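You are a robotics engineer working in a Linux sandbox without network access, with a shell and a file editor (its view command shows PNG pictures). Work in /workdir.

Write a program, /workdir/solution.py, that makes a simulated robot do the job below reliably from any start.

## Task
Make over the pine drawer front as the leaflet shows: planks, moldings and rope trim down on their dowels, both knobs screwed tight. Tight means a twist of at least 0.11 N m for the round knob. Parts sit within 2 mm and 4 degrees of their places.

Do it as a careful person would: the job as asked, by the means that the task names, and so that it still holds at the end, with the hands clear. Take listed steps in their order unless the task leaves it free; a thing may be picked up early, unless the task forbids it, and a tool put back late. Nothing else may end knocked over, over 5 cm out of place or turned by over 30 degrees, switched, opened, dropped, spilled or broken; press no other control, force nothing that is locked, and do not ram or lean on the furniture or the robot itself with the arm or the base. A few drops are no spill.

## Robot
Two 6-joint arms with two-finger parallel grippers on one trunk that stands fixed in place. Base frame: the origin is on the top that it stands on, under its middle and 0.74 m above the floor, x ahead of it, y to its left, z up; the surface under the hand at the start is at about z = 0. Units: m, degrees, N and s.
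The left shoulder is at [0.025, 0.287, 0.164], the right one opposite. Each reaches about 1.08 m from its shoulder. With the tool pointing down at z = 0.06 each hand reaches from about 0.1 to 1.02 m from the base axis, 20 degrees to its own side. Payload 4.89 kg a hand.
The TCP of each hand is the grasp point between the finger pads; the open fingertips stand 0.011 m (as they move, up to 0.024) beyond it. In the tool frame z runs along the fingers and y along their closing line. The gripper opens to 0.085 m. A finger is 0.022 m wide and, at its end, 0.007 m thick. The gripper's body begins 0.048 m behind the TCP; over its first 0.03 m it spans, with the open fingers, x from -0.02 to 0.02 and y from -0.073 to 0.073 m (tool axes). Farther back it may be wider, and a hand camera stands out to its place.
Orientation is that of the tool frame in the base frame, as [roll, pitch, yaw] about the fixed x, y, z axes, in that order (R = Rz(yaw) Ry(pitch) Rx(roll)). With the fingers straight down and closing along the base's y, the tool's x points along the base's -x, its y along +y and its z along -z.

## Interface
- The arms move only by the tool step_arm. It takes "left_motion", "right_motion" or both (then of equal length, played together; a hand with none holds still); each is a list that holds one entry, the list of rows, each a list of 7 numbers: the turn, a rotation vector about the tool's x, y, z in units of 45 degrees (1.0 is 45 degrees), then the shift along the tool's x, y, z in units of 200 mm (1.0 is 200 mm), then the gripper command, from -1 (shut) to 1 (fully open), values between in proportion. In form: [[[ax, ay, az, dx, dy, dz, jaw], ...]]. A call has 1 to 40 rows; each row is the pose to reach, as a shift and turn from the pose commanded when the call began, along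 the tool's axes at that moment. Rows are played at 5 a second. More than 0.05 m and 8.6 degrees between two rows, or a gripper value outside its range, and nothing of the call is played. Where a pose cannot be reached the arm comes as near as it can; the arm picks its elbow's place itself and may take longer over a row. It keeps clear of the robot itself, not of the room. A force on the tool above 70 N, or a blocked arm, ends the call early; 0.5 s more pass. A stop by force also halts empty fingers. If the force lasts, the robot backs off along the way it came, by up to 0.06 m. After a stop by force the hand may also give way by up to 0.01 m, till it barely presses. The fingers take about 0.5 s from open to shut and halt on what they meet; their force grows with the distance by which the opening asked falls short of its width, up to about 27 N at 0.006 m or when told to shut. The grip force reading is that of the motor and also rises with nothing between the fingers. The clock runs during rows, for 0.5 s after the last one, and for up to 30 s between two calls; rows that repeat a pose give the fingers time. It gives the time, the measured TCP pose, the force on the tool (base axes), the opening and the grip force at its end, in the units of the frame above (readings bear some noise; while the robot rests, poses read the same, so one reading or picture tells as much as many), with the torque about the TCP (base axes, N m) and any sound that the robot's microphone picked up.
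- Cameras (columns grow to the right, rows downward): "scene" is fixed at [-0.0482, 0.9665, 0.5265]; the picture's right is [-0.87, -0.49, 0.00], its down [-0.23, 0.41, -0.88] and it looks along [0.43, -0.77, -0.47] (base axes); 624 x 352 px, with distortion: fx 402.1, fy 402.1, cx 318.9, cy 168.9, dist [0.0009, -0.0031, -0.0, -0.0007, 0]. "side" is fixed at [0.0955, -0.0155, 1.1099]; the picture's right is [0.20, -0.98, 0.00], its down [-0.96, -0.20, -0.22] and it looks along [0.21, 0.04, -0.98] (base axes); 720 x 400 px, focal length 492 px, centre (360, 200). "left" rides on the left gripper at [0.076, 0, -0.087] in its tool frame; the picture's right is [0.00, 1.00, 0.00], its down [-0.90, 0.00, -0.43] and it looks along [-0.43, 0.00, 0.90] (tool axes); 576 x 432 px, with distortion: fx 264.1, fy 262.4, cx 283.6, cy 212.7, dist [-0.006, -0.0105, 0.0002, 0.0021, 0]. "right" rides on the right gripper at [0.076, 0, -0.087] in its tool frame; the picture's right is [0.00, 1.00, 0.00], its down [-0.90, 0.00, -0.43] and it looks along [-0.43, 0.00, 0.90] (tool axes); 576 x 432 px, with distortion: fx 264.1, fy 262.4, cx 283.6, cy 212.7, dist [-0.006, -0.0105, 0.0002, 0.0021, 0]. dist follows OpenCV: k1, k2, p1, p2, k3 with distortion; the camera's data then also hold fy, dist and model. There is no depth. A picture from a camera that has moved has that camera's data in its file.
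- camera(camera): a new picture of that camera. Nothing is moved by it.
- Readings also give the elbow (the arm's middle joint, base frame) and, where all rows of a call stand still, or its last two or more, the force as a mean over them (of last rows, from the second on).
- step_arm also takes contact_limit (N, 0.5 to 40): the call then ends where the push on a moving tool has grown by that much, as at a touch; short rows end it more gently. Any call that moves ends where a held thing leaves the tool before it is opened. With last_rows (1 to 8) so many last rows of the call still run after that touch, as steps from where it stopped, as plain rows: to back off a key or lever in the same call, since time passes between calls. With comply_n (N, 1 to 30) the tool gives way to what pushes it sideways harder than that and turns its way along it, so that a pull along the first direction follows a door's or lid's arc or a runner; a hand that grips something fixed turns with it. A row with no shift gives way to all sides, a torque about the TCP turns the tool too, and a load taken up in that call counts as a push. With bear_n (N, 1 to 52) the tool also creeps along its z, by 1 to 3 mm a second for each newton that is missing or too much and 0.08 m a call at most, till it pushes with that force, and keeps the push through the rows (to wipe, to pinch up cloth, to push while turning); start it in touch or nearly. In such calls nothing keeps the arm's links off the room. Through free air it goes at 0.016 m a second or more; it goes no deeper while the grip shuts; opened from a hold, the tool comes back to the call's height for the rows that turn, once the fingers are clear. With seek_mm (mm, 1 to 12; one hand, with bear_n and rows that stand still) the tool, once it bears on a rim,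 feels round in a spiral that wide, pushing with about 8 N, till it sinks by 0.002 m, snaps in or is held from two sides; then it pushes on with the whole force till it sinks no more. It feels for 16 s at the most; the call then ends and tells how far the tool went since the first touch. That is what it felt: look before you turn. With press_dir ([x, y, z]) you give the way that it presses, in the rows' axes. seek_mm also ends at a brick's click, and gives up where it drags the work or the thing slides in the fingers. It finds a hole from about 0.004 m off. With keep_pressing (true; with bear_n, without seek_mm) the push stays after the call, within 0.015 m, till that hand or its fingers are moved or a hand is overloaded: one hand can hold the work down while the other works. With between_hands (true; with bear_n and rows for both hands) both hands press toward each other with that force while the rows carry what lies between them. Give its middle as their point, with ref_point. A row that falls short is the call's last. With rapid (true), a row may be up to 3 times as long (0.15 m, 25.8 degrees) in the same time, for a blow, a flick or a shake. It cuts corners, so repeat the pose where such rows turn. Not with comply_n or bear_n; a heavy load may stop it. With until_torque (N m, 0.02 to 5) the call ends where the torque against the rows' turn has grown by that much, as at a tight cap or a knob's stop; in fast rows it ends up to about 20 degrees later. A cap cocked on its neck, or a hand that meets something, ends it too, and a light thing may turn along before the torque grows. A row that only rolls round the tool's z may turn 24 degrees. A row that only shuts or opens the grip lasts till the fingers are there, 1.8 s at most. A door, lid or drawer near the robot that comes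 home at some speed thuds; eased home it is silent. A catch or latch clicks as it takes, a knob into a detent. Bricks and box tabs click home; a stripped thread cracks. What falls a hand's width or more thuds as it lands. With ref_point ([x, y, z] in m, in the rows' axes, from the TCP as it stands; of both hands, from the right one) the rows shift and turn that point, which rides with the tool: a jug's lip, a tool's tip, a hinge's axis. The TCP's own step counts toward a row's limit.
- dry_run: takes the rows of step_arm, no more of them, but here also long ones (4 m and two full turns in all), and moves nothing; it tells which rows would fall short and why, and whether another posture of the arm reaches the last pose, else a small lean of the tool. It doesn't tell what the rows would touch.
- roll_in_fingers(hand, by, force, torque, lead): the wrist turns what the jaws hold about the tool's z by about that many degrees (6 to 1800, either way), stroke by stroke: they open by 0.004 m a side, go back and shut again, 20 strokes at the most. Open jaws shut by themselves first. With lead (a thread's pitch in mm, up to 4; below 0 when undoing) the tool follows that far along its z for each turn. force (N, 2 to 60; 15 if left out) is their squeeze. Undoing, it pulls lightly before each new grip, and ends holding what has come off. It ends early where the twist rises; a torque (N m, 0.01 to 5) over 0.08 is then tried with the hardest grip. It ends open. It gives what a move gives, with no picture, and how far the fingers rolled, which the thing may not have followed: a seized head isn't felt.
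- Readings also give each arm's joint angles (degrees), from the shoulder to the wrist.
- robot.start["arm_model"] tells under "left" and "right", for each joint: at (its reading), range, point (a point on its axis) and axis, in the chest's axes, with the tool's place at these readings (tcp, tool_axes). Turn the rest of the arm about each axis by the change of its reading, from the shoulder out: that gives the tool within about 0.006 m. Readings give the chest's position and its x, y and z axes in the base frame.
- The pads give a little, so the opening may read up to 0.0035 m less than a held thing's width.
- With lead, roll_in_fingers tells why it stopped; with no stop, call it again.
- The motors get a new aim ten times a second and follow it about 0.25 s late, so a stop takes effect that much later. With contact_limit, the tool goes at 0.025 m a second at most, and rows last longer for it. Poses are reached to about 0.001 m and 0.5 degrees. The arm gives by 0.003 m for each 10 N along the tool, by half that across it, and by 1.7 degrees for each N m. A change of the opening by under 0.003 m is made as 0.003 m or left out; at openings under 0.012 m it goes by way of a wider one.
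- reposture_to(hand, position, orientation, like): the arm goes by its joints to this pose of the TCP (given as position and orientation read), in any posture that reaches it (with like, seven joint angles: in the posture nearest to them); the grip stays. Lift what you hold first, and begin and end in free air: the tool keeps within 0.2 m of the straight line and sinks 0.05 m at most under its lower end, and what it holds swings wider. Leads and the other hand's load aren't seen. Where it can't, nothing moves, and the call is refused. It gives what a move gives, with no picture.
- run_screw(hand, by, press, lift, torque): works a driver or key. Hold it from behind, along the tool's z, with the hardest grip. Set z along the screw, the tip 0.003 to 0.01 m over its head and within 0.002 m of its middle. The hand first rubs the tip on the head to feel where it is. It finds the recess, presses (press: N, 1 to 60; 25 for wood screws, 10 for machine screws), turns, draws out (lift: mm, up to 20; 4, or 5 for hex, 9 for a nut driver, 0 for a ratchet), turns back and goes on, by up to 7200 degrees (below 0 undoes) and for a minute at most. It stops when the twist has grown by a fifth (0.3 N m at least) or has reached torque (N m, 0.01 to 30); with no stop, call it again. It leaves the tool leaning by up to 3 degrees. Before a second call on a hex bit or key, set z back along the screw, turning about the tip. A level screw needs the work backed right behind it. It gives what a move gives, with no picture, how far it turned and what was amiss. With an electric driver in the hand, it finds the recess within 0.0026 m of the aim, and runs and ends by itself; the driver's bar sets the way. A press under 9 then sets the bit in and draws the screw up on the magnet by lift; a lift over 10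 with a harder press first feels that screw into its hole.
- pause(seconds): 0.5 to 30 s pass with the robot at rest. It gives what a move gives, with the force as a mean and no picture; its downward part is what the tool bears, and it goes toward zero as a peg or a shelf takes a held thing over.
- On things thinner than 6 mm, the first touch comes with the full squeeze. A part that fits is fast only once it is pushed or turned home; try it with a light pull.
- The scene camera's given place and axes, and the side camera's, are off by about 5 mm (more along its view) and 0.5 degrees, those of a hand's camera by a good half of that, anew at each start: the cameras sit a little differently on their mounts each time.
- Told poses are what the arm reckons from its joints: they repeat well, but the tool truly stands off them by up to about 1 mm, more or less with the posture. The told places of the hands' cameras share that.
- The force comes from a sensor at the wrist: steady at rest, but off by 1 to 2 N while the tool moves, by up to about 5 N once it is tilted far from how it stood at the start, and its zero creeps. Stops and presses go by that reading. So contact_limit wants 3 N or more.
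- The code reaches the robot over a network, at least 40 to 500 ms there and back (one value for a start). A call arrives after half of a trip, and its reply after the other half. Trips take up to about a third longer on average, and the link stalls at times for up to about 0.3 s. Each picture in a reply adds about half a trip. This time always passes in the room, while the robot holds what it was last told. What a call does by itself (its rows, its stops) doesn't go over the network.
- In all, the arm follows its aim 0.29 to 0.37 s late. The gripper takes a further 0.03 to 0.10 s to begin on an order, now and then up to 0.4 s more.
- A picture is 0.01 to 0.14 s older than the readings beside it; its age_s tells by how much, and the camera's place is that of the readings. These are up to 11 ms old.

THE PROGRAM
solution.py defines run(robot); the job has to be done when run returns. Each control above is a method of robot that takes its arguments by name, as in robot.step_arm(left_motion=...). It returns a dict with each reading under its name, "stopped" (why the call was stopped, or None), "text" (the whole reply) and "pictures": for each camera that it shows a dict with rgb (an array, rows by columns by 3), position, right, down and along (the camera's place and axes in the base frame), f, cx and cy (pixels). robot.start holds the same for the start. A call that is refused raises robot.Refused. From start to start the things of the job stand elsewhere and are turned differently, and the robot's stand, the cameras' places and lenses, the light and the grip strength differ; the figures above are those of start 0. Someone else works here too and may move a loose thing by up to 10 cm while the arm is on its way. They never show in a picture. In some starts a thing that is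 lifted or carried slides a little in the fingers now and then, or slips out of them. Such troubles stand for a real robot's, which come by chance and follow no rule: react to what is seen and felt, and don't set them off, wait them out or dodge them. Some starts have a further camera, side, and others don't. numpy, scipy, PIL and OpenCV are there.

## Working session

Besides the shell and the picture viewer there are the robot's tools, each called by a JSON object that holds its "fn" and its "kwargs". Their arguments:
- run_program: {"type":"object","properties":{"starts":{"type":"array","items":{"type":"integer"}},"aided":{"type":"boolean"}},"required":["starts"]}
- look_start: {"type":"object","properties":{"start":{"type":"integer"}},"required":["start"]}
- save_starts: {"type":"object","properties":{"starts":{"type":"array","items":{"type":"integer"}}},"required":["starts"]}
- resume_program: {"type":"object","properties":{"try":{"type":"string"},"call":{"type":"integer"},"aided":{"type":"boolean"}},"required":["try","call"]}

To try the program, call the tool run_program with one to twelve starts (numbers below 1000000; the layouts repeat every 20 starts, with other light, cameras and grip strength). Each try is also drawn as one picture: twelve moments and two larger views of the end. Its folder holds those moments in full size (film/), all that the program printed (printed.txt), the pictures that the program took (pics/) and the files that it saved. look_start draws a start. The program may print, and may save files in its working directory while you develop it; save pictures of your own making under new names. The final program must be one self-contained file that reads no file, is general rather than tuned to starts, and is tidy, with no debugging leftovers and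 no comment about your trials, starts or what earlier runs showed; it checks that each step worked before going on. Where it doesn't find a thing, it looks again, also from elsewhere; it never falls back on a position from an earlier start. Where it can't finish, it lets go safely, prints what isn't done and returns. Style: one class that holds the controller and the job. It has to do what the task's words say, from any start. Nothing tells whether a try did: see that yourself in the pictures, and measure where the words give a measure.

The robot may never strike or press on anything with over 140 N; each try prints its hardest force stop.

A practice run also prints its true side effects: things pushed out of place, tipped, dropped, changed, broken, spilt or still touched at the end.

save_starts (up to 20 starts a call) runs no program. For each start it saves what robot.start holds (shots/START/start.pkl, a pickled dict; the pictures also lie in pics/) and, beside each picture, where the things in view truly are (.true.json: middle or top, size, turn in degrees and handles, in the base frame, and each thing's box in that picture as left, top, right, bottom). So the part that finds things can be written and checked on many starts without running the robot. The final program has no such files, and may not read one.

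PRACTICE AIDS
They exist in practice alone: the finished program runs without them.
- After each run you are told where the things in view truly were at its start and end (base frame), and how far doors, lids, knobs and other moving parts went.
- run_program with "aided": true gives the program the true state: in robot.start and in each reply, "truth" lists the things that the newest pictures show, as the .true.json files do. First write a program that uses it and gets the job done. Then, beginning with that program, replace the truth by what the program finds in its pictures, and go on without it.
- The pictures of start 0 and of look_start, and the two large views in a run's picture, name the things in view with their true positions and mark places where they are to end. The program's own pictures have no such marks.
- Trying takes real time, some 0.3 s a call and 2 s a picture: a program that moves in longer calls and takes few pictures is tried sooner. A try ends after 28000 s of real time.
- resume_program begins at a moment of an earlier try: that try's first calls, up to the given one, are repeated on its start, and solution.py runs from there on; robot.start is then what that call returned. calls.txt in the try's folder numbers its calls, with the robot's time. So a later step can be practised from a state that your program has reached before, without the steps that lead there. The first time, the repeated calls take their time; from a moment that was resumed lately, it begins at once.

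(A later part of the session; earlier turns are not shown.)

```bash
cd /workdir/dev && ls && cat mk.sh && wc -l a_vision.py b_job.py c_log.py && cat b_job.py | sed -n 1,420p
```

```text
a_vision.py
a_vision_v1.py
b_job.py
b_job_v1.py
ba_left.pkl
ba_right.pkl
base.py
c_log.py
ctl0.py
dbg.py
dbg2.py
ex1.py
ex2.py
ex3.py
ex4.py
ex5.py
ex6.py
ex7.py
ex8.py
final.py
mk.sh
mont.py
mt6.pkl
rep.sh
show.py
t1.py
t10.py
t11.py
t12.py
t13.py
t14.py
t15.py
t16.py
t17.py
t18.py
t2.py
t20.py
t21.py
t22.py
t23.py
t24.py
t25.py
t26.py
t3.py
t4.py
t5.py
t6.py
t7.py
t8.py
t9.py
v_core.py
vis.py
#!/bin/bash
cd /workdir/dev
cat a_vision.py b_job.py > final.py
if [ "$1" = final ]; then cp final.py ../solution.py; else cat final.py c_log.py > ../solution.py; fi
python3 -c "import ast;ast.parse(open('../solution.py').read())" && awk 'length>120{print FILENAME": "FNR" long"}' final.py; wc -l final.py
  675 a_vision.py
  614 b_job.py
  108 c_log.py
 1397 total


# ---------------------------------------------------------------- the arms

DOWN = np.diag([-1.0, 1.0, -1.0, 1.0])   # from a hand's pose to its tool frame
SIDES = {'left': 1, 'right': -1}
PARKED = {'left': (0.50, 0.30, 0.56, 0, 0, 0), 'right': (0.50, -0.32, 0.55, 0, 0, 0)}
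OPEN = 0.085
CAMERA = 0.076   # how far a hand's camera stands behind its TCP
CLEAR = 0.11     # a TCP this high passes over all that is on the board
CARRY = 0.062    # height of a carried part's underside

SURVEYS = [   # (x, y on the hand's own side, z) of the pictures that chart the board
    [(0.46, 0.36, 0.25), (0.46, 0.10, 0.25), (0.30, 0.10, 0.25), (0.30, 0.36, 0.25)],
    [(0.52, 0.37, 0.31), (0.52, 0.18, 0.31), (0.40, 0.03, 0.28), (0.27, 0.18, 0.28), (0.30, 0.38, 0.28)],
]
SIGHTINGS = [   # (x, y, z, pitch, yaw) over the drawer front, to calibrate a camera
    (0.05, 0, 0.165, 25, 0), (0.02, -0.1, 0.095, 0, 0), (0, -0.07, 0.095, 0, 90),
    (0, 0.07, 0.095, 0, -90), (0.02, 0.1, 0.095, 0, 0),
]
AROUND = [(-1, -1), (-1, 0.1), (-1, 1), (1, 1), (1, -0.1), (1, -1)]   # views of a part, along and across it
LEAFLET = 0.175  # farther than this beyond the board's middle, the leaflet slopes up
WALL = 0.42      # farther than this to the right of the board's middle, the right forearm nears the wall
LEAN = 48        # how far a hand may lean at the board
GRIPS = [(0, 0.012), (0, 0.005), (0.42, 0.012), (-0.42, 0.012)]   # (lengths from a bar's middle, spare opening)
PROBES = [(0, 0), (0.0017, 0), (-0.0017, 0), (0, 0.0013), (0, -0.0013), (0.0034, 0), (-0.0034, 0)]
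TIGHT = 0.18     # N m, with a margin over the 0.11 that is asked for
ATTEMPTS = 12


def heading(hand, pose):
    """The yaw at which the wrist is in the middle of its range, with the hand at this place."""
    reach = np.subtract(pose[:2], [0.06, 0.42 * SIDES[hand]])
    return math.degrees(math.atan2(reach[1], reach[0]) + SIDES[hand] * math.asin(0.133 / max(np.hypot(*reach), 0.14)))


def facing(hand, pose, either_way=False):
    """The pose, or also its like turned end for end, with the yaw at which the wrist is turned least."""
    middle = heading(hand, pose)
    if either_way and abs(wrap(pose[5] - middle)) > 90:
        pose = end_for_end(pose)
    return np.r_[pose[:5], middle + wrap(pose[5] - middle)]


class Makeover:
    """Controls the hands, one at a time, and does the job. A check that fails raises RuntimeError."""

    def __init__(self, robot):
        self.robot, self.reading = robot, robot.start
        self.told = {hand: np.linalg.inv(self.tool(hand)) @ camera_frame(robot.start['pictures'][hand])
                     for hand in SIDES}
        self.mounts = {}      # calibrated camera mounts
        self.hand = 'right'   # the hand at work
        self.aim, self.openings = self.where(), dict.fromkeys(SIDES, OPEN)
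        self.board = self.front = self.bare = None
        self.loose = None     # charted parts; None while the chart is out of date
        self.load = None      # the part in the hand
        self.doubted = np.zeros(2)
        self.surveys = self.missed = 0
        self.seated = []

    # ------------------------------------------------------------ moving

    def tool(self, hand):
        return matrix(np.r_[self.reading[hand + '_position'], self.reading[hand + '_orientation']])

    def where(self):
        return facing(self.hand, pose_of(self.tool(self.hand) @ DOWN))

    def gape(self):
        return self.reading[self.hand + '_opening']

    def move(self, *stops, opening=None, step=0.035, rest=1, **guard):
        """Goes through these poses and rests for some rows. With a contact_limit, tells whether it touched."""
        if opening is not None:
            self.openings[self.hand] = opening
        path = [self.aim]
        for stop in stops:
            change = np.subtract(stop, path[-1])
            count = math.ceil(max(np.linalg.norm(change[:3]) / step, np.linalg.norm(change[3:]) / 7) - 0.01)
            path += list(np.linspace(path[-1], stop, count + 1)[1:])
        path = path[1:] + [path[-1]] * max(rest, len(path) == 1)
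        for first in range(0, len(path), 22):
            back = np.linalg.inv(matrix(self.aim) @ DOWN)
            frames = [back @ matrix(pose) @ DOWN for pose in path[first:first + 22]]
            rows = [np.r_[Rotation.from_matrix(frame[:3, :3]).as_rotvec(degrees=True) / 45, frame[:3, 3] / 0.2,
                          2 * self.openings[self.hand] / OPEN - 1].tolist() for frame in frames]
            self.reading = self.robot.step_arm(**{self.hand + '_motion': [rows]}, **guard)
            self.aim = path[first + len(rows) - 1]
            if self.reading['stopped']:
                self.aim = self.where()
                if guard and 'as much as was asked' in self.reading['stopped']:
                    return True
                raise RuntimeError(self.reading['stopped'])
        error = self.where() - self.aim
        if np.linalg.norm(error[:3]) > 0.006 or np.abs(error[3:]).max() > 3:
            self.aim = self.where()
        elif stops and not guard:
            self.aim = self.aim + 0.3 * error   # learns the arm's steady offset
        return False

    def settle(self, pose):
        """Goes to a pose exactly; a small hop frees the joints from sticking."""
        self.move(pose)
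        for _ in range(4):
            error = self.where() - pose
            if np.linalg.norm(error[:3]) > 0.006 or np.abs(error[3:]).max() > 3:
                raise RuntimeError('the hand did not get to its goal')
            if np.abs(error[:2]).max() < 0.0003 and np.abs(error[3:]).max() < 0.16:
                return
            self.aim = self.aim + 0.5 * error
            self.move(shifted(pose, z=0.003), pose)

    def touch(self, *stops, force=4.5, step=0.002):
        """Goes slowly through these poses till it meets something, and gives the TCP's height."""
        self.move(*stops, step=step, rest=0, contact_limit=force)
        return self.where()[2]

    def travel(self, pose, **options):
        """Goes to a pose over the top of things."""
        self.move(*[at_height(each, max(each[2], CLEAR)) for each in (self.aim, pose)], pose, **options)

    def change_hands(self):
        self.hand = 'left' if self.hand == 'right' else 'right'
        self.aim = self.where()

    def use(self, hand):
        if hand != self.hand:
            self.travel(PARKED[self.hand])
            self.change_hands()

    def bring(self, pose):
        """Carries the load to a pose, turning it over the middle of the board, away from the leaflet."""
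        offset, middle = self.load.held[0], self.board.pose[0]
        start, end = [shifted(at_height(each, max(self.aim[2], pose[2])), offset) for each in (self.aim, pose)]
        turning = np.linspace(np.r_[middle, start[1:]], np.r_[middle, end[1:]], 2 + int(abs(offset) / 0.03))
        self.move(*[shifted(each, -offset) for each in (start, *turning, end)], pose, rest=2)

    # ------------------------------------------------------------ looking

    def look(self, pose=None):
        """A view from where the hand is, or from as near this pose as the wall and the leaning leaflet allow."""
        if pose is not None:
            x, y, z = pose[:3]
            if self.board:
                y = max(y, self.board.pose[1] - WALL - 0.08 * (self.hand == 'left'))
                z = max(z, 0.085 + 1.55 * (x - self.board.pose[0] - LEAFLET))
            self.travel(np.r_[x, y, z, pose[3:]], opening=OPEN, rest=2)
        picture = self.robot.camera(camera=self.hand)['pictures'][self.hand]
        return make_view(picture, self.hand, self.tool(self.hand), self.mounts.get(self.hand, self.told[self.hand]),
                         self.gape())

    def seated_at(self, place):
        return compose(self.front, place.pose)

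    def known(self):
        """Tints and bodies of the parts that are in their places."""
        return [(place.kind.tint, body) for place in self.seated
                for body in bodies_at(place.kind, self.seated_at(place))]

    def off_board(self, point):
        return gap(self.board.pose, self.board.length, self.board.width, point)

    def off_front(self, point):
        return gap(self.front, FRONT.length, FRONT.width, point)

    def room_at(self, pose):
        """How much of the board round this spot is bare."""
        return self.bare[np.linalg.norm(GRID - pose[:2], axis=2) < 0.014].sum()

    def survey(self):
        """Charts the board with both hands, and finds the drawer front and the loose parts."""
        views = []
        for hand in sorted(SIDES, key=lambda each: each != self.hand):
            self.use(hand)
            views += [self.look([x, 0.03 + SIDES[hand] * y, z, 0, 0, 0]) for x, y, z in SURVEYS[self.surveys % 2]]
        self.surveys += 1
        self.board = find_board(views) or self.board
        if self.board is None:
            raise RuntimeError('the work board is not seen')
        tints = chart(views, BOARD_TOP + FACE + 0.006 * bool(self.seated))
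        solid = tints['pine'] + bool(self.seated) * (tints['plank'] + tints['grey'])
        fronts = find_footprints({BOARD_TOP: solid * ~self.board.foreign}, FRONT.length, FRONT.width, 1)
        if not fronts:
            raise RuntimeError('the drawer front is not seen')
        guess = fronts[0][1]
        if self.front is None:
            self.calibrate(guess)
            for view in views:
                view.camera = view.tool @ self.mounts[view.hand]
        else:
            self.front = np.r_[guess[:5], self.front[5] + wrap(guess[5] - self.front[5], 180)]
            self.measure_front(views, 0.01, (10, 6, 3, 2))
        self.take_stock(views)

    def calibrate(self, guess):
        """Finds which way round the bare drawer front lies and, by it, how the cameras sit on the hands."""
        across = np.r_[guess[:2], 0, 0, 0, wrap(guess[5] + 90, 180)]
        for hand in sorted(SIDES.keys() - self.mounts.keys(), key=lambda each: each != self.hand):
            self.use(hand)
            fits = [fit_bare_front(self.look(shifted(across, x, y, z, 0, pitch, yaw)), guess)
                    for x, y, z, pitch, yaw in SIGHTINGS]
            mount, guess, share = fit_mount(fits, self.told[hand])
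            if share < 0.7:
                raise RuntimeError('the pictures of the drawer front do not agree')
            self.mounts[hand] = mount
        fit = fit_bare_front(self.look(shifted(across, 0.02, 0, 0.15)), guess)
        if fit.pins < 3:
            raise RuntimeError("the drawer front's dowels are not seen")
        self.front = level(at_height(fit.pose, BOARD_TOP))

    def measure_front(self, views, spread=0.003, reaches=(8, 4, 2), hiders=()):
        """Brings the drawer front's pose up to date, by its outline and its free pins."""
        bodies = FRONT.bodies + [body for place in self.seated for body in bodies_at(place.kind, place.pose)]
        fit = fit_pose(views, self.front, bodies, (spread, spread, 0, 0, 0, 300 * spread), reaches, ALL_PINS, hiders)
        if fit.share < 0.5 or fit.doubt[:2].max() > 0.001:
            raise RuntimeError('the drawer front is not where it was')
        self.front = fit.pose

    def take_stock(self, views):
        """Lists what may be loose parts, also on top of the drawer front, and charts the bare board."""
        charts = {z: chart(views, z + 0.011, self.known()) for z in BOARD_TOP + np.array([0, FACE, FACE + 0.015])}
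        unexplained = 1.0 * ~self.board.foreign
        self.loose = []
        for names, length, width in FAMILIES:
            kind = KINDS[names[-1]]
            count = sum(place.name in names for place in PLACES[len(self.seated):])
            layers = {z: tints[kind.tint] * unexplained * (1 if z == BOARD_TOP else self.off_front(GRID) < 0.1)
                      for z, tints in charts.items()}
            for score, pose in find_footprints(layers, length, width, count + bool(count)):
                if self.off_front(pose) > 0:
                    pose[2] = BOARD_TOP
                self.loose.append(SimpleNamespace(names=names, name=name_of(views, pose, names), pose=pose,
                                                  score=score))
                if score > CLEARLY:
                    unexplained[gap(pose, kind.length, kind.width, GRID) < 0.002] = 0
        ground = cv2.blur(charts[BOARD_TOP]['board'] + charts[BOARD_TOP]['table'], (3, 3))
        self.bare = (ground > 0.5) & (self.off_front(GRID) > 0)

    def inspect(self, charted):
        """Measures a charted part from above and from both sides; gives None if it isn't there."""
        over = facing(self.hand, at_height(charted.pose, CLEAR), either_way=True)
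        reach = max(KINDS[charted.name].length / 2 - 0.03, 0.05)
        views = [self.look(shifted(over, CAMERA + x * reach, y * 0.11)) for x, y in AROUND]
        ground = BOARD_TOP if self.off_board(charted.pose) < -0.012 else 0.0
        return identify(views, charted.pose, charted.names, self.known(), ground)

    def find(self, name):
        """Measures charted parts, the likeliest first, till one is of this kind or has to be laid flat."""
        def promise(charted):
            in_the_way = self.off_front(charted.pose) < 0.01 and charted.score > CLEARLY
            return charted.score + 0.5 * (charted.name == name) + in_the_way
        for charted in sorted((each for each in self.loose if name in each.names), key=promise, reverse=True):
            self.use('right' if -WALL < charted.pose[1] - self.board.pose[1] < 0.12 else 'left')
            part = self.inspect(charted)
            if part and (part.name == name or not part.flat):
                self.loose = [other for other in self.loose if other is not charted]
                return part
        raise RuntimeError(f'no {name} is found')

    # ------------------------------------------------------------ picking up

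    def knob_grip(self, part):
        """Where to grip a knob's head, the width there, and how far short of that the hand may stop."""
        head, axis = backed(part.pose, 0.026)[:3], matrix(part.pose)[:3, 2]
        if axis[2] > 0.8:
            def room(yaw):
                return min(self.room_at(shifted(np.r_[head, 0, 0, yaw], y=side * 0.034)) for side in (-1, 1))
            pose = facing(self.hand, np.r_[head, 0, 0, max(range(0, 180, 15), key=room)], either_way=True)
        else:   # leaning toward the head, the hand has less far to swing to stand the knob up
            yaw = math.degrees(math.atan2(-axis[1], -axis[0])) if axis[2] > -0.9 else 0
            pose = facing(self.hand, np.r_[head, 0, 0, yaw])
            x, y = (shifted(pose, -0.14) - self.board.pose)[:2]
            pose[4] = -30 * (x < LEAFLET and y > -WALL)
        return backed(pose, fingertip(part.kind.width) - 0.006), part.kind.width, 0.005

    def bar_grip(self, part, goal, along):
        """Where to grip a bar, so that the wrist can turn it to the goal; else as knob_grip."""
        kind = part.kind
        pose = facing(self.hand, middle_of(kind, part.pose) * [1, 1, 1, 0, 1, 1], either_way=True)
        if kind.mitred and part.flat:
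            def strain(grip):
                return max(abs(wrap(each[5] + grip[5] - part.pose[5] - heading(self.hand, each)))
                           for each in (pose, goal))
            pose = min(pose, end_for_end(pose), key=strain)
        pose = compose(pose, [along * (kind.length - 2 * kind.mitred * kind.width), 0, 0, 0, 0, 0])
        corners = np.vstack(bodies_at(kind, relative(pose, part.pose)))
        low, high = corners.min(0), corners.max(0)
        width, tips = max(high[1] - low[1], kind.width), low[2] + (kind.grip if part.flat else 0.002)
        for place in self.seated:   # the fingers stay above a seated part that lies between them
            seat = self.seated_at(place)
            if gap(seat, place.kind.length, place.kind.width, pose) < width / 2 + 0.002 and not part.flat:
                tips = max(tips, seat[2] + place.kind.height + 0.002 - pose[2])
        grip = compose(pose, [0, (low[1] + high[1]) / 2, tips + fingertip(width), 0, 0, 0])
        return facing(self.hand, grip), width, high[2] - 0.004 - tips

    def straddle(self, part, goal):
        """Gets the open fingers down on both sides of a part; tells whether by the usual grip."""
        for along, spare in GRIPS[self.missed % 5:] if part.kind.span else GRIPS[self.missed % 3:2]:
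            pose, width, slack = self.bar_grip(part, goal, along) if part.kind.span else self.knob_grip(part)
            self.travel(backed(pose, 0.045), opening=width + spare)
            self.touch(pose, step=0.005)
            short = relative(pose, self.where())[2]
            if short < slack:
                self.settle(backed(pose, max(short - 0.0005, 0)))
                self.check_unmoved(part)
                return along == 0 and short < 0.003
            self.move(backed(self.aim, 0.005))
            self.check_unmoved(part)
        self.shove(part)
        raise RuntimeError(f'the fingers had no room beside the {part.name}')

    def check_unmoved(self, part):
        """A last look before the fingers shut. A place that was measured twice alike is trusted."""
        if not part.flat or math.dist(self.doubted, part.pose[:2]) < 0.002:
            return
        spread = (0, 0.004, 0, 0, 0, 2) if part.kind.span else (0.004, 0.004, 0, 0, 0, 0)
        fit = fit_pose([self.look()], part.pose, part.kind.bodies, spread, (16, 8, 4, 2))
        swing = math.radians(fit.change[5]) * part.kind.length / 2
        if fit.share < 0.4 or np.abs([*fit.change[:2], swing]).max() > 0.0015:
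            self.doubted = part.pose[:2]
            raise RuntimeError(f'the {part.name} has moved')

    def shove(self, part):
        """Pushes a part lengthwise with the shut fingers, away from the middle of the drawer front."""
        self.missed = 0
        middle = level(middle_of(part.kind, part.pose))
        x, y = np.sign(relative(middle, self.front)[:2])
        corners = np.vstack(bodies_at(part.kind, relative(middle, part.pose)))
        end = corners[corners[:, 0] * x > 0]
        start = shifted(middle, x * (np.abs(end[:, 0]).max() + 0.018), -y * 0.008, end[:, 2].min() + 0.004)
        finish = shifted(start, -x * 0.075)
        start, finish = [backed(facing(self.hand, np.r_[each[:5], start[5]], True), fingertip(0))
                         for each in (start, finish)]
        self.travel(shifted(start, z=0.045), opening=0)
        height = self.touch(start, step=0.005) + 0.002
        self.move(at_height(start, height))
        self.touch(np.r_[finish[:2], height, start[3:]], force=3.5, step=0.005)
        self.move(shifted(self.aim, z=0.03))

    def pick(self, part, goal):
        """Takes a part and lifts it; tells whether it is held as it has to be for fitting."""
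        usual = self.straddle(part, goal)
        self.missed += 1
        self.move(opening=0 if part.kind.span else part.kind.width - 0.003, rest=4)
        self.note_grasp(part, part.pose)
        if self.gape() < (0.007 if part.kind.span else part.kind.width - 0.0022):
            self.let_go()
            raise RuntimeError(f'the {part.name} is not gripped well')
        if self.move(shifted(self.aim, z=0.012), step=0.003, rest=0, contact_limit=6):
            self.let_go()
            raise RuntimeError(f'the {part.name} is stuck')
        height = max(CARRY, self.load_corners(self.aim)[:, 2].min() + 0.02)
        self.move(self.carrying(self.aim, height), step=0.02, rest=2)
        self.bare |= (gap(part.pose, part.kind.length, part.kind.width, GRID) < 0.006) & (self.off_front(GRID) > 0)
        self.missed = 0
        return usual and part.flat and self.held_as_noted()

    def note_grasp(self, part, pose):
        """Notes how a part that had this pose sits in the fingers, which square it up as they shut."""
        middle = relative(self.where(), middle_of(part.kind, pose))
        if part.kind.span:
            middle[3:] = 90 * np.round(middle[3:] / 90)
        else:
            axis = matrix(middle)[:3, 2]
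            middle[3:] = 0, math.degrees(math.atan2(axis[0], axis[2])) * (not part.flat), 0
        middle[1] = 0
        part.held, self.load = backed(middle, -part.kind.height / 2), part

    def load_corners(self, pose):
        """Corners of the load, with the hand at this pose."""
        return np.vstack(bodies_at(self.load.kind, compose(pose, self.load.held)))

    def held_as_noted(self):
        return -0.002 < self.gape() - np.ptp(self.load_corners(np.zeros(6))[:, 1]) < 0.0013

    def carrying(self, pose, height=CARRY):
        """This pose of the hand, raised or lowered till the load's lowest corner is at this height."""
        return shifted(pose, z=height - self.load_corners(pose)[:, 2].min())

    def holding(self, pose):
        """The hand's pose that puts its load at this pose."""
        hand = pose_of(matrix(pose) @ np.linalg.inv(matrix(self.load.held)))
        if not self.load.kind.mitred and abs(wrap(hand[5] - heading(self.hand, pose))) > 90:
            hand = pose_of(matrix(end_for_end(pose)) @ np.linalg.inv(matrix(self.load.held)))
        return facing(self.hand, hand)

    def let_go(self):
        self.move(opening=min(max(self.gape(), 0.006) + 0.009, OPEN), rest=3)
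        self.load = None
        self.move(backed(self.aim, 0.03))

    # ------------------------------------------------------------ righting a part

    def hand_over(self):
        """Passes the bar to the other hand, which takes it by its other two faces: a quarter turn toward upright."""
        part, side = self.load, SIDES[self.hand]
        corners = self.load_corners(np.zeros(6))
        width, height = np.ptp(corners, axis=0)[1:]
        meeting = np.r_[self.board.pose[:2], CLEAR, 0, 0, 25 * side]
        giving = backed(shifted(meeting, roll=-45 * side), -corners[:, 2].min() - height / 2)
        taking = backed(shifted(meeting, -0.05, roll=45 * side),
                        fingertip(height) + max(0.005 - width / 2, width / 2 - 0.014))

        def uprightness(pose):
            return round(matrix(relative(taking, compose(pose, part.held)))[2, 2])
        giving = facing(self.hand, max(giving, end_for_end(giving), key=uprightness))
        self.bring(level(giving))
        self.move(giving)
        bar = compose(self.where(), part.held)
        self.change_hands()
        taken = self.attempt(lambda: self.take_over(taking, height), 'handing over')
        if taken:
            self.note_grasp(part, bar)
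            self.change_hands()
        try:
            self.move(opening=self.gape() + 0.016 if taken else OPEN, rest=3)
            self.move(backed(self.aim, 0.1))
            self.travel(PARKED[self.hand])
        finally:
```

```bash
cd /workdir/dev && sed -n 420,620p b_job.py; cat c_log.py; cat rep.sh
```

```text
        finally:
            self.change_hands()
        self.move(level(self.aim), rest=2)
        if not taken:
            raise RuntimeError(f'the {part.name} was not handed over')

    def take_over(self, pose, width):
        self.move(backed(pose, 0.08), opening=width + 0.02)
        if self.move(pose, step=0.005, contact_limit=5):
            raise RuntimeError('a finger met the part')
        self.move(opening=0, rest=4)
        if abs(self.gape() - width) > 0.004:
            raise RuntimeError('the part is not between the fingers')

    def turn_upright(self):
        """Hands a bar that is held by its middle to and fro till its underside is down."""
        if self.load.kind.span and abs(self.load.held[0]) < 0.01:
            for _ in range(2):
                if matrix(self.load.held)[2, 2] < 0.5 and self.held_as_noted():
                    self.hand_over()

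    def lay_aside(self):
        """Lays the load down on a free spot; the hand leans to stand a knob up."""
        part, side = self.load, SIDES[self.hand]
        lean = 0 if part.kind.span else float(np.clip(-part.held[4], -LEAN, LEAN))
        near = self.board.pose + [0, side * 0.26, 0, 0, 0, 0] if abs(lean) > 15 else self.aim
        spot = facing(self.hand, find_room(self.bare, self.board, part.kind, near), either_way=True)
        if abs(lean) > 15:
            spot[5] = heading(self.hand, spot) - 90 * side * np.sign(lean)
        pose = shifted(spot, pitch=lean)
        pose[:2] += spot[:2] - middle_of(part.kind, compose(pose, part.held))[:2]
        self.bring(self.carrying(level(pose), CARRY + 0.02))
        self.move(self.carrying(pose))
        self.touch(self.carrying(pose, BOARD_TOP - 0.01), force=4, step=0.004)
        self.let_go()

    # ------------------------------------------------------------ fitting a part

    def lower_onto_pins(self, place, goal, entry):
        """Lowers the load till it is less than entry above its seat, feeling round for the holes if need be."""
        tips = max(FACE + place.pin[2][1] - place.pose[2], entry - 0.0015)
        outward = np.r_[matrix(self.front)[:3, :3] @ place.outward, 0, 0, 0]
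        for x, y in PROBES:
            pose = shifted(goal, x, y)
            self.move(at_height(self.aim, max(self.aim[2], goal[2] + tips + 0.011)))
            self.settle(shifted(pose, z=tips + 0.011) + 0.003 * outward)
            if self.touch(shifted(pose, z=tips + 0.0015), shifted(pose, z=-0.002)) < goal[2] + entry:
                return
            if place.kind.span and self.touch(shifted(pose, z=-0.003), force=12) < goal[2] + entry:
                return
        raise RuntimeError(f'the {place.name} does not go onto its pins')

    def viewpoint(self, place, pose):
        """This pose of the hand, moved to where its camera sees the place's pins and the drawer front's end."""
        aside = (place.kind.width / 2 + 0.022) * (1 if place.name == 'rope trim' else -1)
        extent = FRONT.width if place.outward[0] else FRONT.length
        return shifted(pose, 0.1 - extent / 2) + np.r_[matrix(self.front)[:3, :3] @ place.outward * aside, 0, 0, 0]

    def check_level(self):
        """A bar that droops, or hangs to one side of the fingers, cannot be set on its pins."""
        fit = fit_pose([self.look()], compose(self.where(), self.load.held), self.load.kind.bodies,
                       (0, 0.001, 0.002, 0, 4, 1))
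        if abs(fit.change[4]) > 3.5:
            raise RuntimeError(f'the {self.load.name} hangs askew')

    def set_bar(self, place):
        """Sets the bar in the hand on its pins, and lets go."""
        self.check_level()
        self.bring(self.viewpoint(place, self.carrying(self.holding(self.seated_at(place)))))
        self.measure_front([self.look()], hiders=[self.load_corners(self.where())])
        goal = self.holding(self.seated_at(place))
        self.move(at_height(goal, self.aim[2]))
        self.lower_onto_pins(place, goal, place.kind.entry)
        self.let_go()

    def set_knob(self, place):
        """Stands the knob in the hand on its stud; gives the hand's pose there."""
        stud = np.r_[self.seated_at(place)[:5], heading(self.hand, self.seated_at(place))]
        self.bring(shifted(self.holding(stud), 0.04, z=0.045))
        self.move(shifted(self.holding(stud), 0.04, z=0.02), rest=2)
        view = self.look()
        pixel, match = find_pin(view, matrix(at_height(stud, BOARD_TOP + FACE)), STUD, 6)
        if match < 0.75:
            raise RuntimeError('the stud is not where it was')
        stud[:2] = on_plane(view, pixel, BOARD_TOP + FACE + STUD[2][1])[:2]
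        goal = self.holding(stud)
        beside = goal + np.r_[matrix(self.front)[:3, 0] * 0.025, 0, 0, 0]
        self.move(at_height(beside, self.aim[2]), shifted(beside, z=0.008))
        height = self.touch(shifted(beside, z=-0.009))
        if height < goal[2] - 0.007:
            raise RuntimeError('the knob has slid in the fingers')
        self.lower_onto_pins(place, at_height(goal, height), 0.0071)
        return at_height(goal, self.aim[2])

    def screw_tight(self, place, pose):
        """Screws the knob under the hand home, and lets go."""
        knob = place.kind
        self.load, self.openings[self.hand] = None, knob.width + 0.014
        for _ in range(7):
            self.reading = self.robot.roll_in_fingers(hand=self.hand, by=720, force=20, torque=TIGHT, lead=1.0)
            self.aim = self.where()
            if self.reading['stopped']:
                break
            self.settle(at_height(pose, self.seated_at(place)[2] + knob.grip + fingertip(knob.width)))
        tight = 'torque asked for' in (self.reading['stopped'] or '')
        self.move(shifted(self.aim, z=0.04))
        if not tight:
            raise RuntimeError('the knob did not come tight')

    def press_home(self, place):
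        """Presses on a part with the shut fingers, and checks that its top is where it belongs."""
        top = shifted(facing(self.hand, self.seated_at(place), either_way=True), z=place.kind.height + fingertip(0))
        reach = place.kind.span + 0.035 * (place.name == 'drilled plank')
        self.travel(shifted(top, -reach, z=0.035), opening=0)
        for _ in range(2):
            heights = []
            for x in sorted({-reach, reach}):
                self.move(at_height(self.aim, top[2] + 0.035), shifted(top, x, z=0.035), shifted(top, x, z=0.02))
                heights.append(self.touch(shifted(top, x, z=-0.007), force=12 if reach else 5) - top[2])
            if np.abs(heights).max() < 0.0018:
                return self.move(shifted(self.aim, z=0.03))
        self.move(shifted(self.aim, z=0.03))
        raise RuntimeError(f'the {place.name} is not down')

    # ------------------------------------------------------------ the job

    def fetch_and_fit(self, place):
        part, goal = self.find(place.name), self.seated_at(place)
        miss = relative(goal, part.pose)
        if not part.kind.span and np.hypot(*miss[:2]) < 0.004 and matrix(miss)[2, 2] > 0.9:
            pose = self.knob_grip(SimpleNamespace(kind=part.kind, pose=shifted(goal, z=0.003)))[0]
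            self.travel(pose, opening=part.kind.width + 0.012)
            self.screw_tight(place, pose)
        elif not self.pick(part, goal):
            self.turn_upright()
            raise RuntimeError(f'the {place.name} lay askew and is laid flat first')
        elif part.kind.span:
            self.set_bar(place)
        else:
            self.screw_tight(place, self.set_knob(place))
        self.press_home(place)

    def fill(self, place):
        """Gets a part into this place and checks it. A bar that already lies there may only need pressing."""
        if self.loose is None:
            self.survey()
        goal = self.seated_at(place)
        there = place.kind.span and any(place.name in each.names and math.dist(each.pose[:2], goal[:2]) < 0.008
                                        for each in self.loose)
        if not (there and self.attempt(lambda: self.press_home(place), place.name)):
            self.fetch_and_fit(place)
        self.seated.append(place)
        above = shifted(facing(self.hand, at_height(self.front, CLEAR), either_way=True), -0.06)
        if not self.attempt(lambda: self.measure_front([self.look(above)]), place.name):
            self.loose = None

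    def attempt(self, step, name):
        """Tells whether a step passed its checks."""
        try:
            step()
        except (RuntimeError, self.robot.Refused) as trouble:
            print(f'{name}: {trouble}')
            return False
        return True

    def recover(self):
        """Frees the hands and raises them; the board is then charted anew."""
        self.loose = None
        if self.load and self.gape() > 0.007 and 'left the tool' not in (self.reading['stopped'] or ''):
            self.attempt(self.lay_aside, 'laying aside')
        for _ in SIDES:
            self.attempt(self.withdraw, 'withdrawing')
            self.change_hands()

    def withdraw(self):
        if self.load:
            self.let_go()
        if self.aim[2] < PARKED[self.hand][2] - 0.01:
            self.travel(PARKED[self.hand])

    def run(self):
        for place in PLACES:
            for _ in range(ATTEMPTS):
                if self.attempt(lambda: self.fill(place), place.name):
                    break
                self.recover()
            else:
                break
        self.attempt(self.withdraw, 'withdrawing')
        left = [place.name for place in PLACES[len(self.seated):]]
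        print('Not done: ' + ', '.join(left) if left else 'The drawer front is made over.')


def run(robot):
    Makeover(robot).run()


# ======================= development logging (not part of the final program)
import pickle as _pickle, time as _time, traceback as _tb
_L = open('log.txt', 'w'); _SHOTS = []; _J = [None]; _FITS = []; _IDS = []
def _mm(p): return np.round(np.asarray(p, float) * [1e3, 1e3, 1e3, 1, 1, 1], 1).tolist()
def _log(*a):
    print('[%.0f]' % _J[0].reading['time'], *a, file=_L, flush=True)
def _wrap(name, after=None):
    f = getattr(Makeover, name)
    def g(self, *a, **k):
        if after is None: _log('>', name, *[getattr(x, 'name', x if isinstance(x, str) else '') for x in a], 'call', self.robot.calls)
        try: r = f(self, *a, **k)
        except RuntimeError as e:
            if not getattr(e, 'told', 0): e.told = 1; _log('  !!', name, e)
            raise
        if after: after(self, r, *a, **k)
        return r
    setattr(Makeover, name, g)
for _n in 'survey calibrate find pick check_unmoved shove check_level set_bar set_knob screw_tight press_home lay_aside hand_over take_over recover let_go'.split():
    _wrap(_n)
def _after_touch(self, r, *stops, **k):
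    h = self.hand; R = self.reading
    _log('  touch', 'above end %.1f' % ((r - stops[-1][2]) * 1e3), 'stopped' if R['stopped'] else 'free', _mm(self.where()), 'off', _mm(self.where() - stops[-1])[:2], R[h + '_wrist_force'], R[h + '_opening'])
_wrap('touch', _after_touch)
_wrap('take_stock', lambda self, r, v: [_log('  stock', c.name, _mm(c.pose), '%.2f' % c.score) for c in self.loose])
_wrap('note_grasp', lambda self, r, part, pose: _log('  held', _mm(part.held), self.gape()))
_wrap('measure_front', lambda self, r, *a, **k: None)
def _truth(p):
    T = [t for s in _SHOTS[-6:] for t in s['truth'] or () if 'front' not in t['name']]
    if not T: return None
    t = min(T[::-1], key=lambda t: math.dist(t['centre'][:2], p[:2])); return t['name'], t['centre'], t['yaw'], t['tilt']
_id = identify
def identify(views, guess, names, known, supported):
    r = _id(views, guess, names, known, supported); t = _truth(r.pose if r else guess)
    _log('  identified', [v.n for v in views], r and (r.name, _mm(middle_of(r.kind, r.pose)), 'flat' if r.flat else 'ASKEW'), 'truth', t)
    _IDS.append(dict(views=[v.n for v in views], args=(guess, names, known, supported), truth=t, got=r and (r.name, r.pose, r.flat)))
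    if r: _FITS.append(dict(views=[v.n for v in views], bodies=r.kind.bodies, pose=r.pose))
    return r
_sp = search_pose
def search_pose(views, guess, kind, known, ground):
    r = _sp(views, guess, kind, known, ground); _log('  search %.0f' % r[0], _mm(middle_of(kind, r[1]))); return r
_fit = fit_pose
def fit_pose(views, guess, bodies, spread, *a, **k):
    f = _fit(views, guess, bodies, spread, *a, **k)
    _log('  fit', [getattr(v, 'n', -1) for v in views], 'chg', _mm(f.change), 'doubt', _mm(f.doubt)[:3], 'share %.2f ends %.2f pins %d' % (f.share, f.ends, f.pins), 'bias %.2f' % getattr(f, 'bias', 0))
    _FITS.append(dict(views=[getattr(v, 'n', -1) for v in views], guess=guess, bodies=bodies, spread=spread, a=a, k=k, pose=f.pose))
    return f
_fm = fit_mount
def fit_mount(fits, told):
    r = _fm(fits, told); _log('  mount', _mm(pose_of(np.linalg.inv(told) @ r[0])), _mm(r[1]), r[2]); return r
_look = Makeover.look
def _look2(self, *a, **k):
    v = _look(self, *a, **k); v.n = len(_SHOTS) - 1
    _SHOTS[-1].update(hand=self.hand, mount=self.mounts.get(self.hand, self.told[self.hand]), read={k: x for k, x in self.reading.items() if k not in ('pictures', 'text', 'truth')}, seated=len(self.seated), front=self.front)
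    return v
Makeover.look = _look2
DROP = {}   # name -> how many test drops
class _Robot:
    def __init__(self, r):
        self.r = r; self.start = r.start; self.Refused = r.Refused; self.calls = 0; self.drop = False
        self.rng = np.random.default_rng(sum(int(p['rgb'].sum()) for p in r.start.get('pictures', {}).values()))
    def camera(self, camera):
        self.calls += 1
        o = self.r.camera(camera=camera); p = dict(o['pictures'][camera]); p['png'] = cv2.imencode('.png', p.pop('rgb'))[1]
        _SHOTS.append(dict(pic=p, truth=o.get('truth'), call=self.calls)); return o
    def step_arm(self, **k):
        self.calls += 1
        if self.drop:
            self.drop = False; key = next(x for x in k if x.endswith('_motion')); rows = k[key][0]
            rows = rows[:self.rng.integers(2, len(rows) + 1)]; w = self.width + 0.012
            rows = rows[:-1] + [rows[-1][:6] + [2 * w / OPEN - 1]] * 3
            o = dict(self.r.step_arm(**{key: [rows]})); o['stopped'] = 'test drop: the held thing left the tool'; return o
        o = self.r.step_arm(**k)
        for l in o['text'].split('\n'):
            if any(w in l for w in ('sound', 'thud', 'click', 'crack', 'short by', 'heard')): _log('  text', self.calls, l[:200])
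        return o
    def roll_in_fingers(self, **k):
        self.calls += 1
        o = self.r.roll_in_fingers(**k); h = k['hand']
        _log('  roll', self.calls, o['stopped'], o.get('fingers rolled'), o[h + '_position'], o[h + '_opening'], [l for l in o['text'].split('\n') if 'sound' in l or 'crack' in l]); return o
_bring = Makeover.bring
def _bring2(self, pose):
    import sys
    if sys._getframe(1).f_code.co_name in ('set_bar', 'set_knob'):
        key = len(self.seated)
        if DROP.get(key, 0) > self.robot.rng.random():
            DROP[key] -= 1; self.robot.drop = True; self.robot.width = self.gape()
    return _bring(self, pose)
Makeover.bring = _bring2
def _save(): _pickle.dump((_SHOTS, _FITS), open('shots.pkl', 'wb')); _pickle.dump(_IDS, open('ids.pkl', 'wb'))
def run(robot):
    R = _Robot(robot); j = _J[0] = Makeover(R)
    _f = j.fill
    def fill(place):
        _log('=== fill', place.name, 'call', R.calls, 'shot', len(_SHOTS)); _f(place)
    j.fill = fill
    try: j.run()
    finally: _save()
def resumed(R, run, call):
    S, _ = _pickle.load(open('/workdir/runs/%s/shots.pkl' % run, 'rb'))
    S = [s for s in S if 'hand' in s]
    st = dict(R.start); st['pictures'] = {h: R.r.camera(camera=h)['pictures'][h] for h in SIDES}; R.start = st
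    j = _J[0] = Makeover(R); R.calls = call + 2
    nxt = next(s for s in S if s['call'] > call); before = [s for s in S if s['call'] <= call]
    for s in before: j.mounts[s['hand']] = s['mount']
    j.front = nxt['front']; j.seated = list(PLACES[:nxt['seated']]); j.hand = before[-1]['hand']; j.aim = j.where()
    return j
#!/bin/bash
# condensed story of a run's log
grep -E "!!|identified|shove|hand_over|held|=== fill" /workdir/runs/$1/log.txt | sed -e 's/; the commanded.*//' -e 's/identified \[\([0-9]*\)[^]]*\]/id \1/' -e "s/'//g" -e 's/\.0\b//g' | grep -v "flat) truth.*, 0)$" | cut -c1-${2:-190}
```

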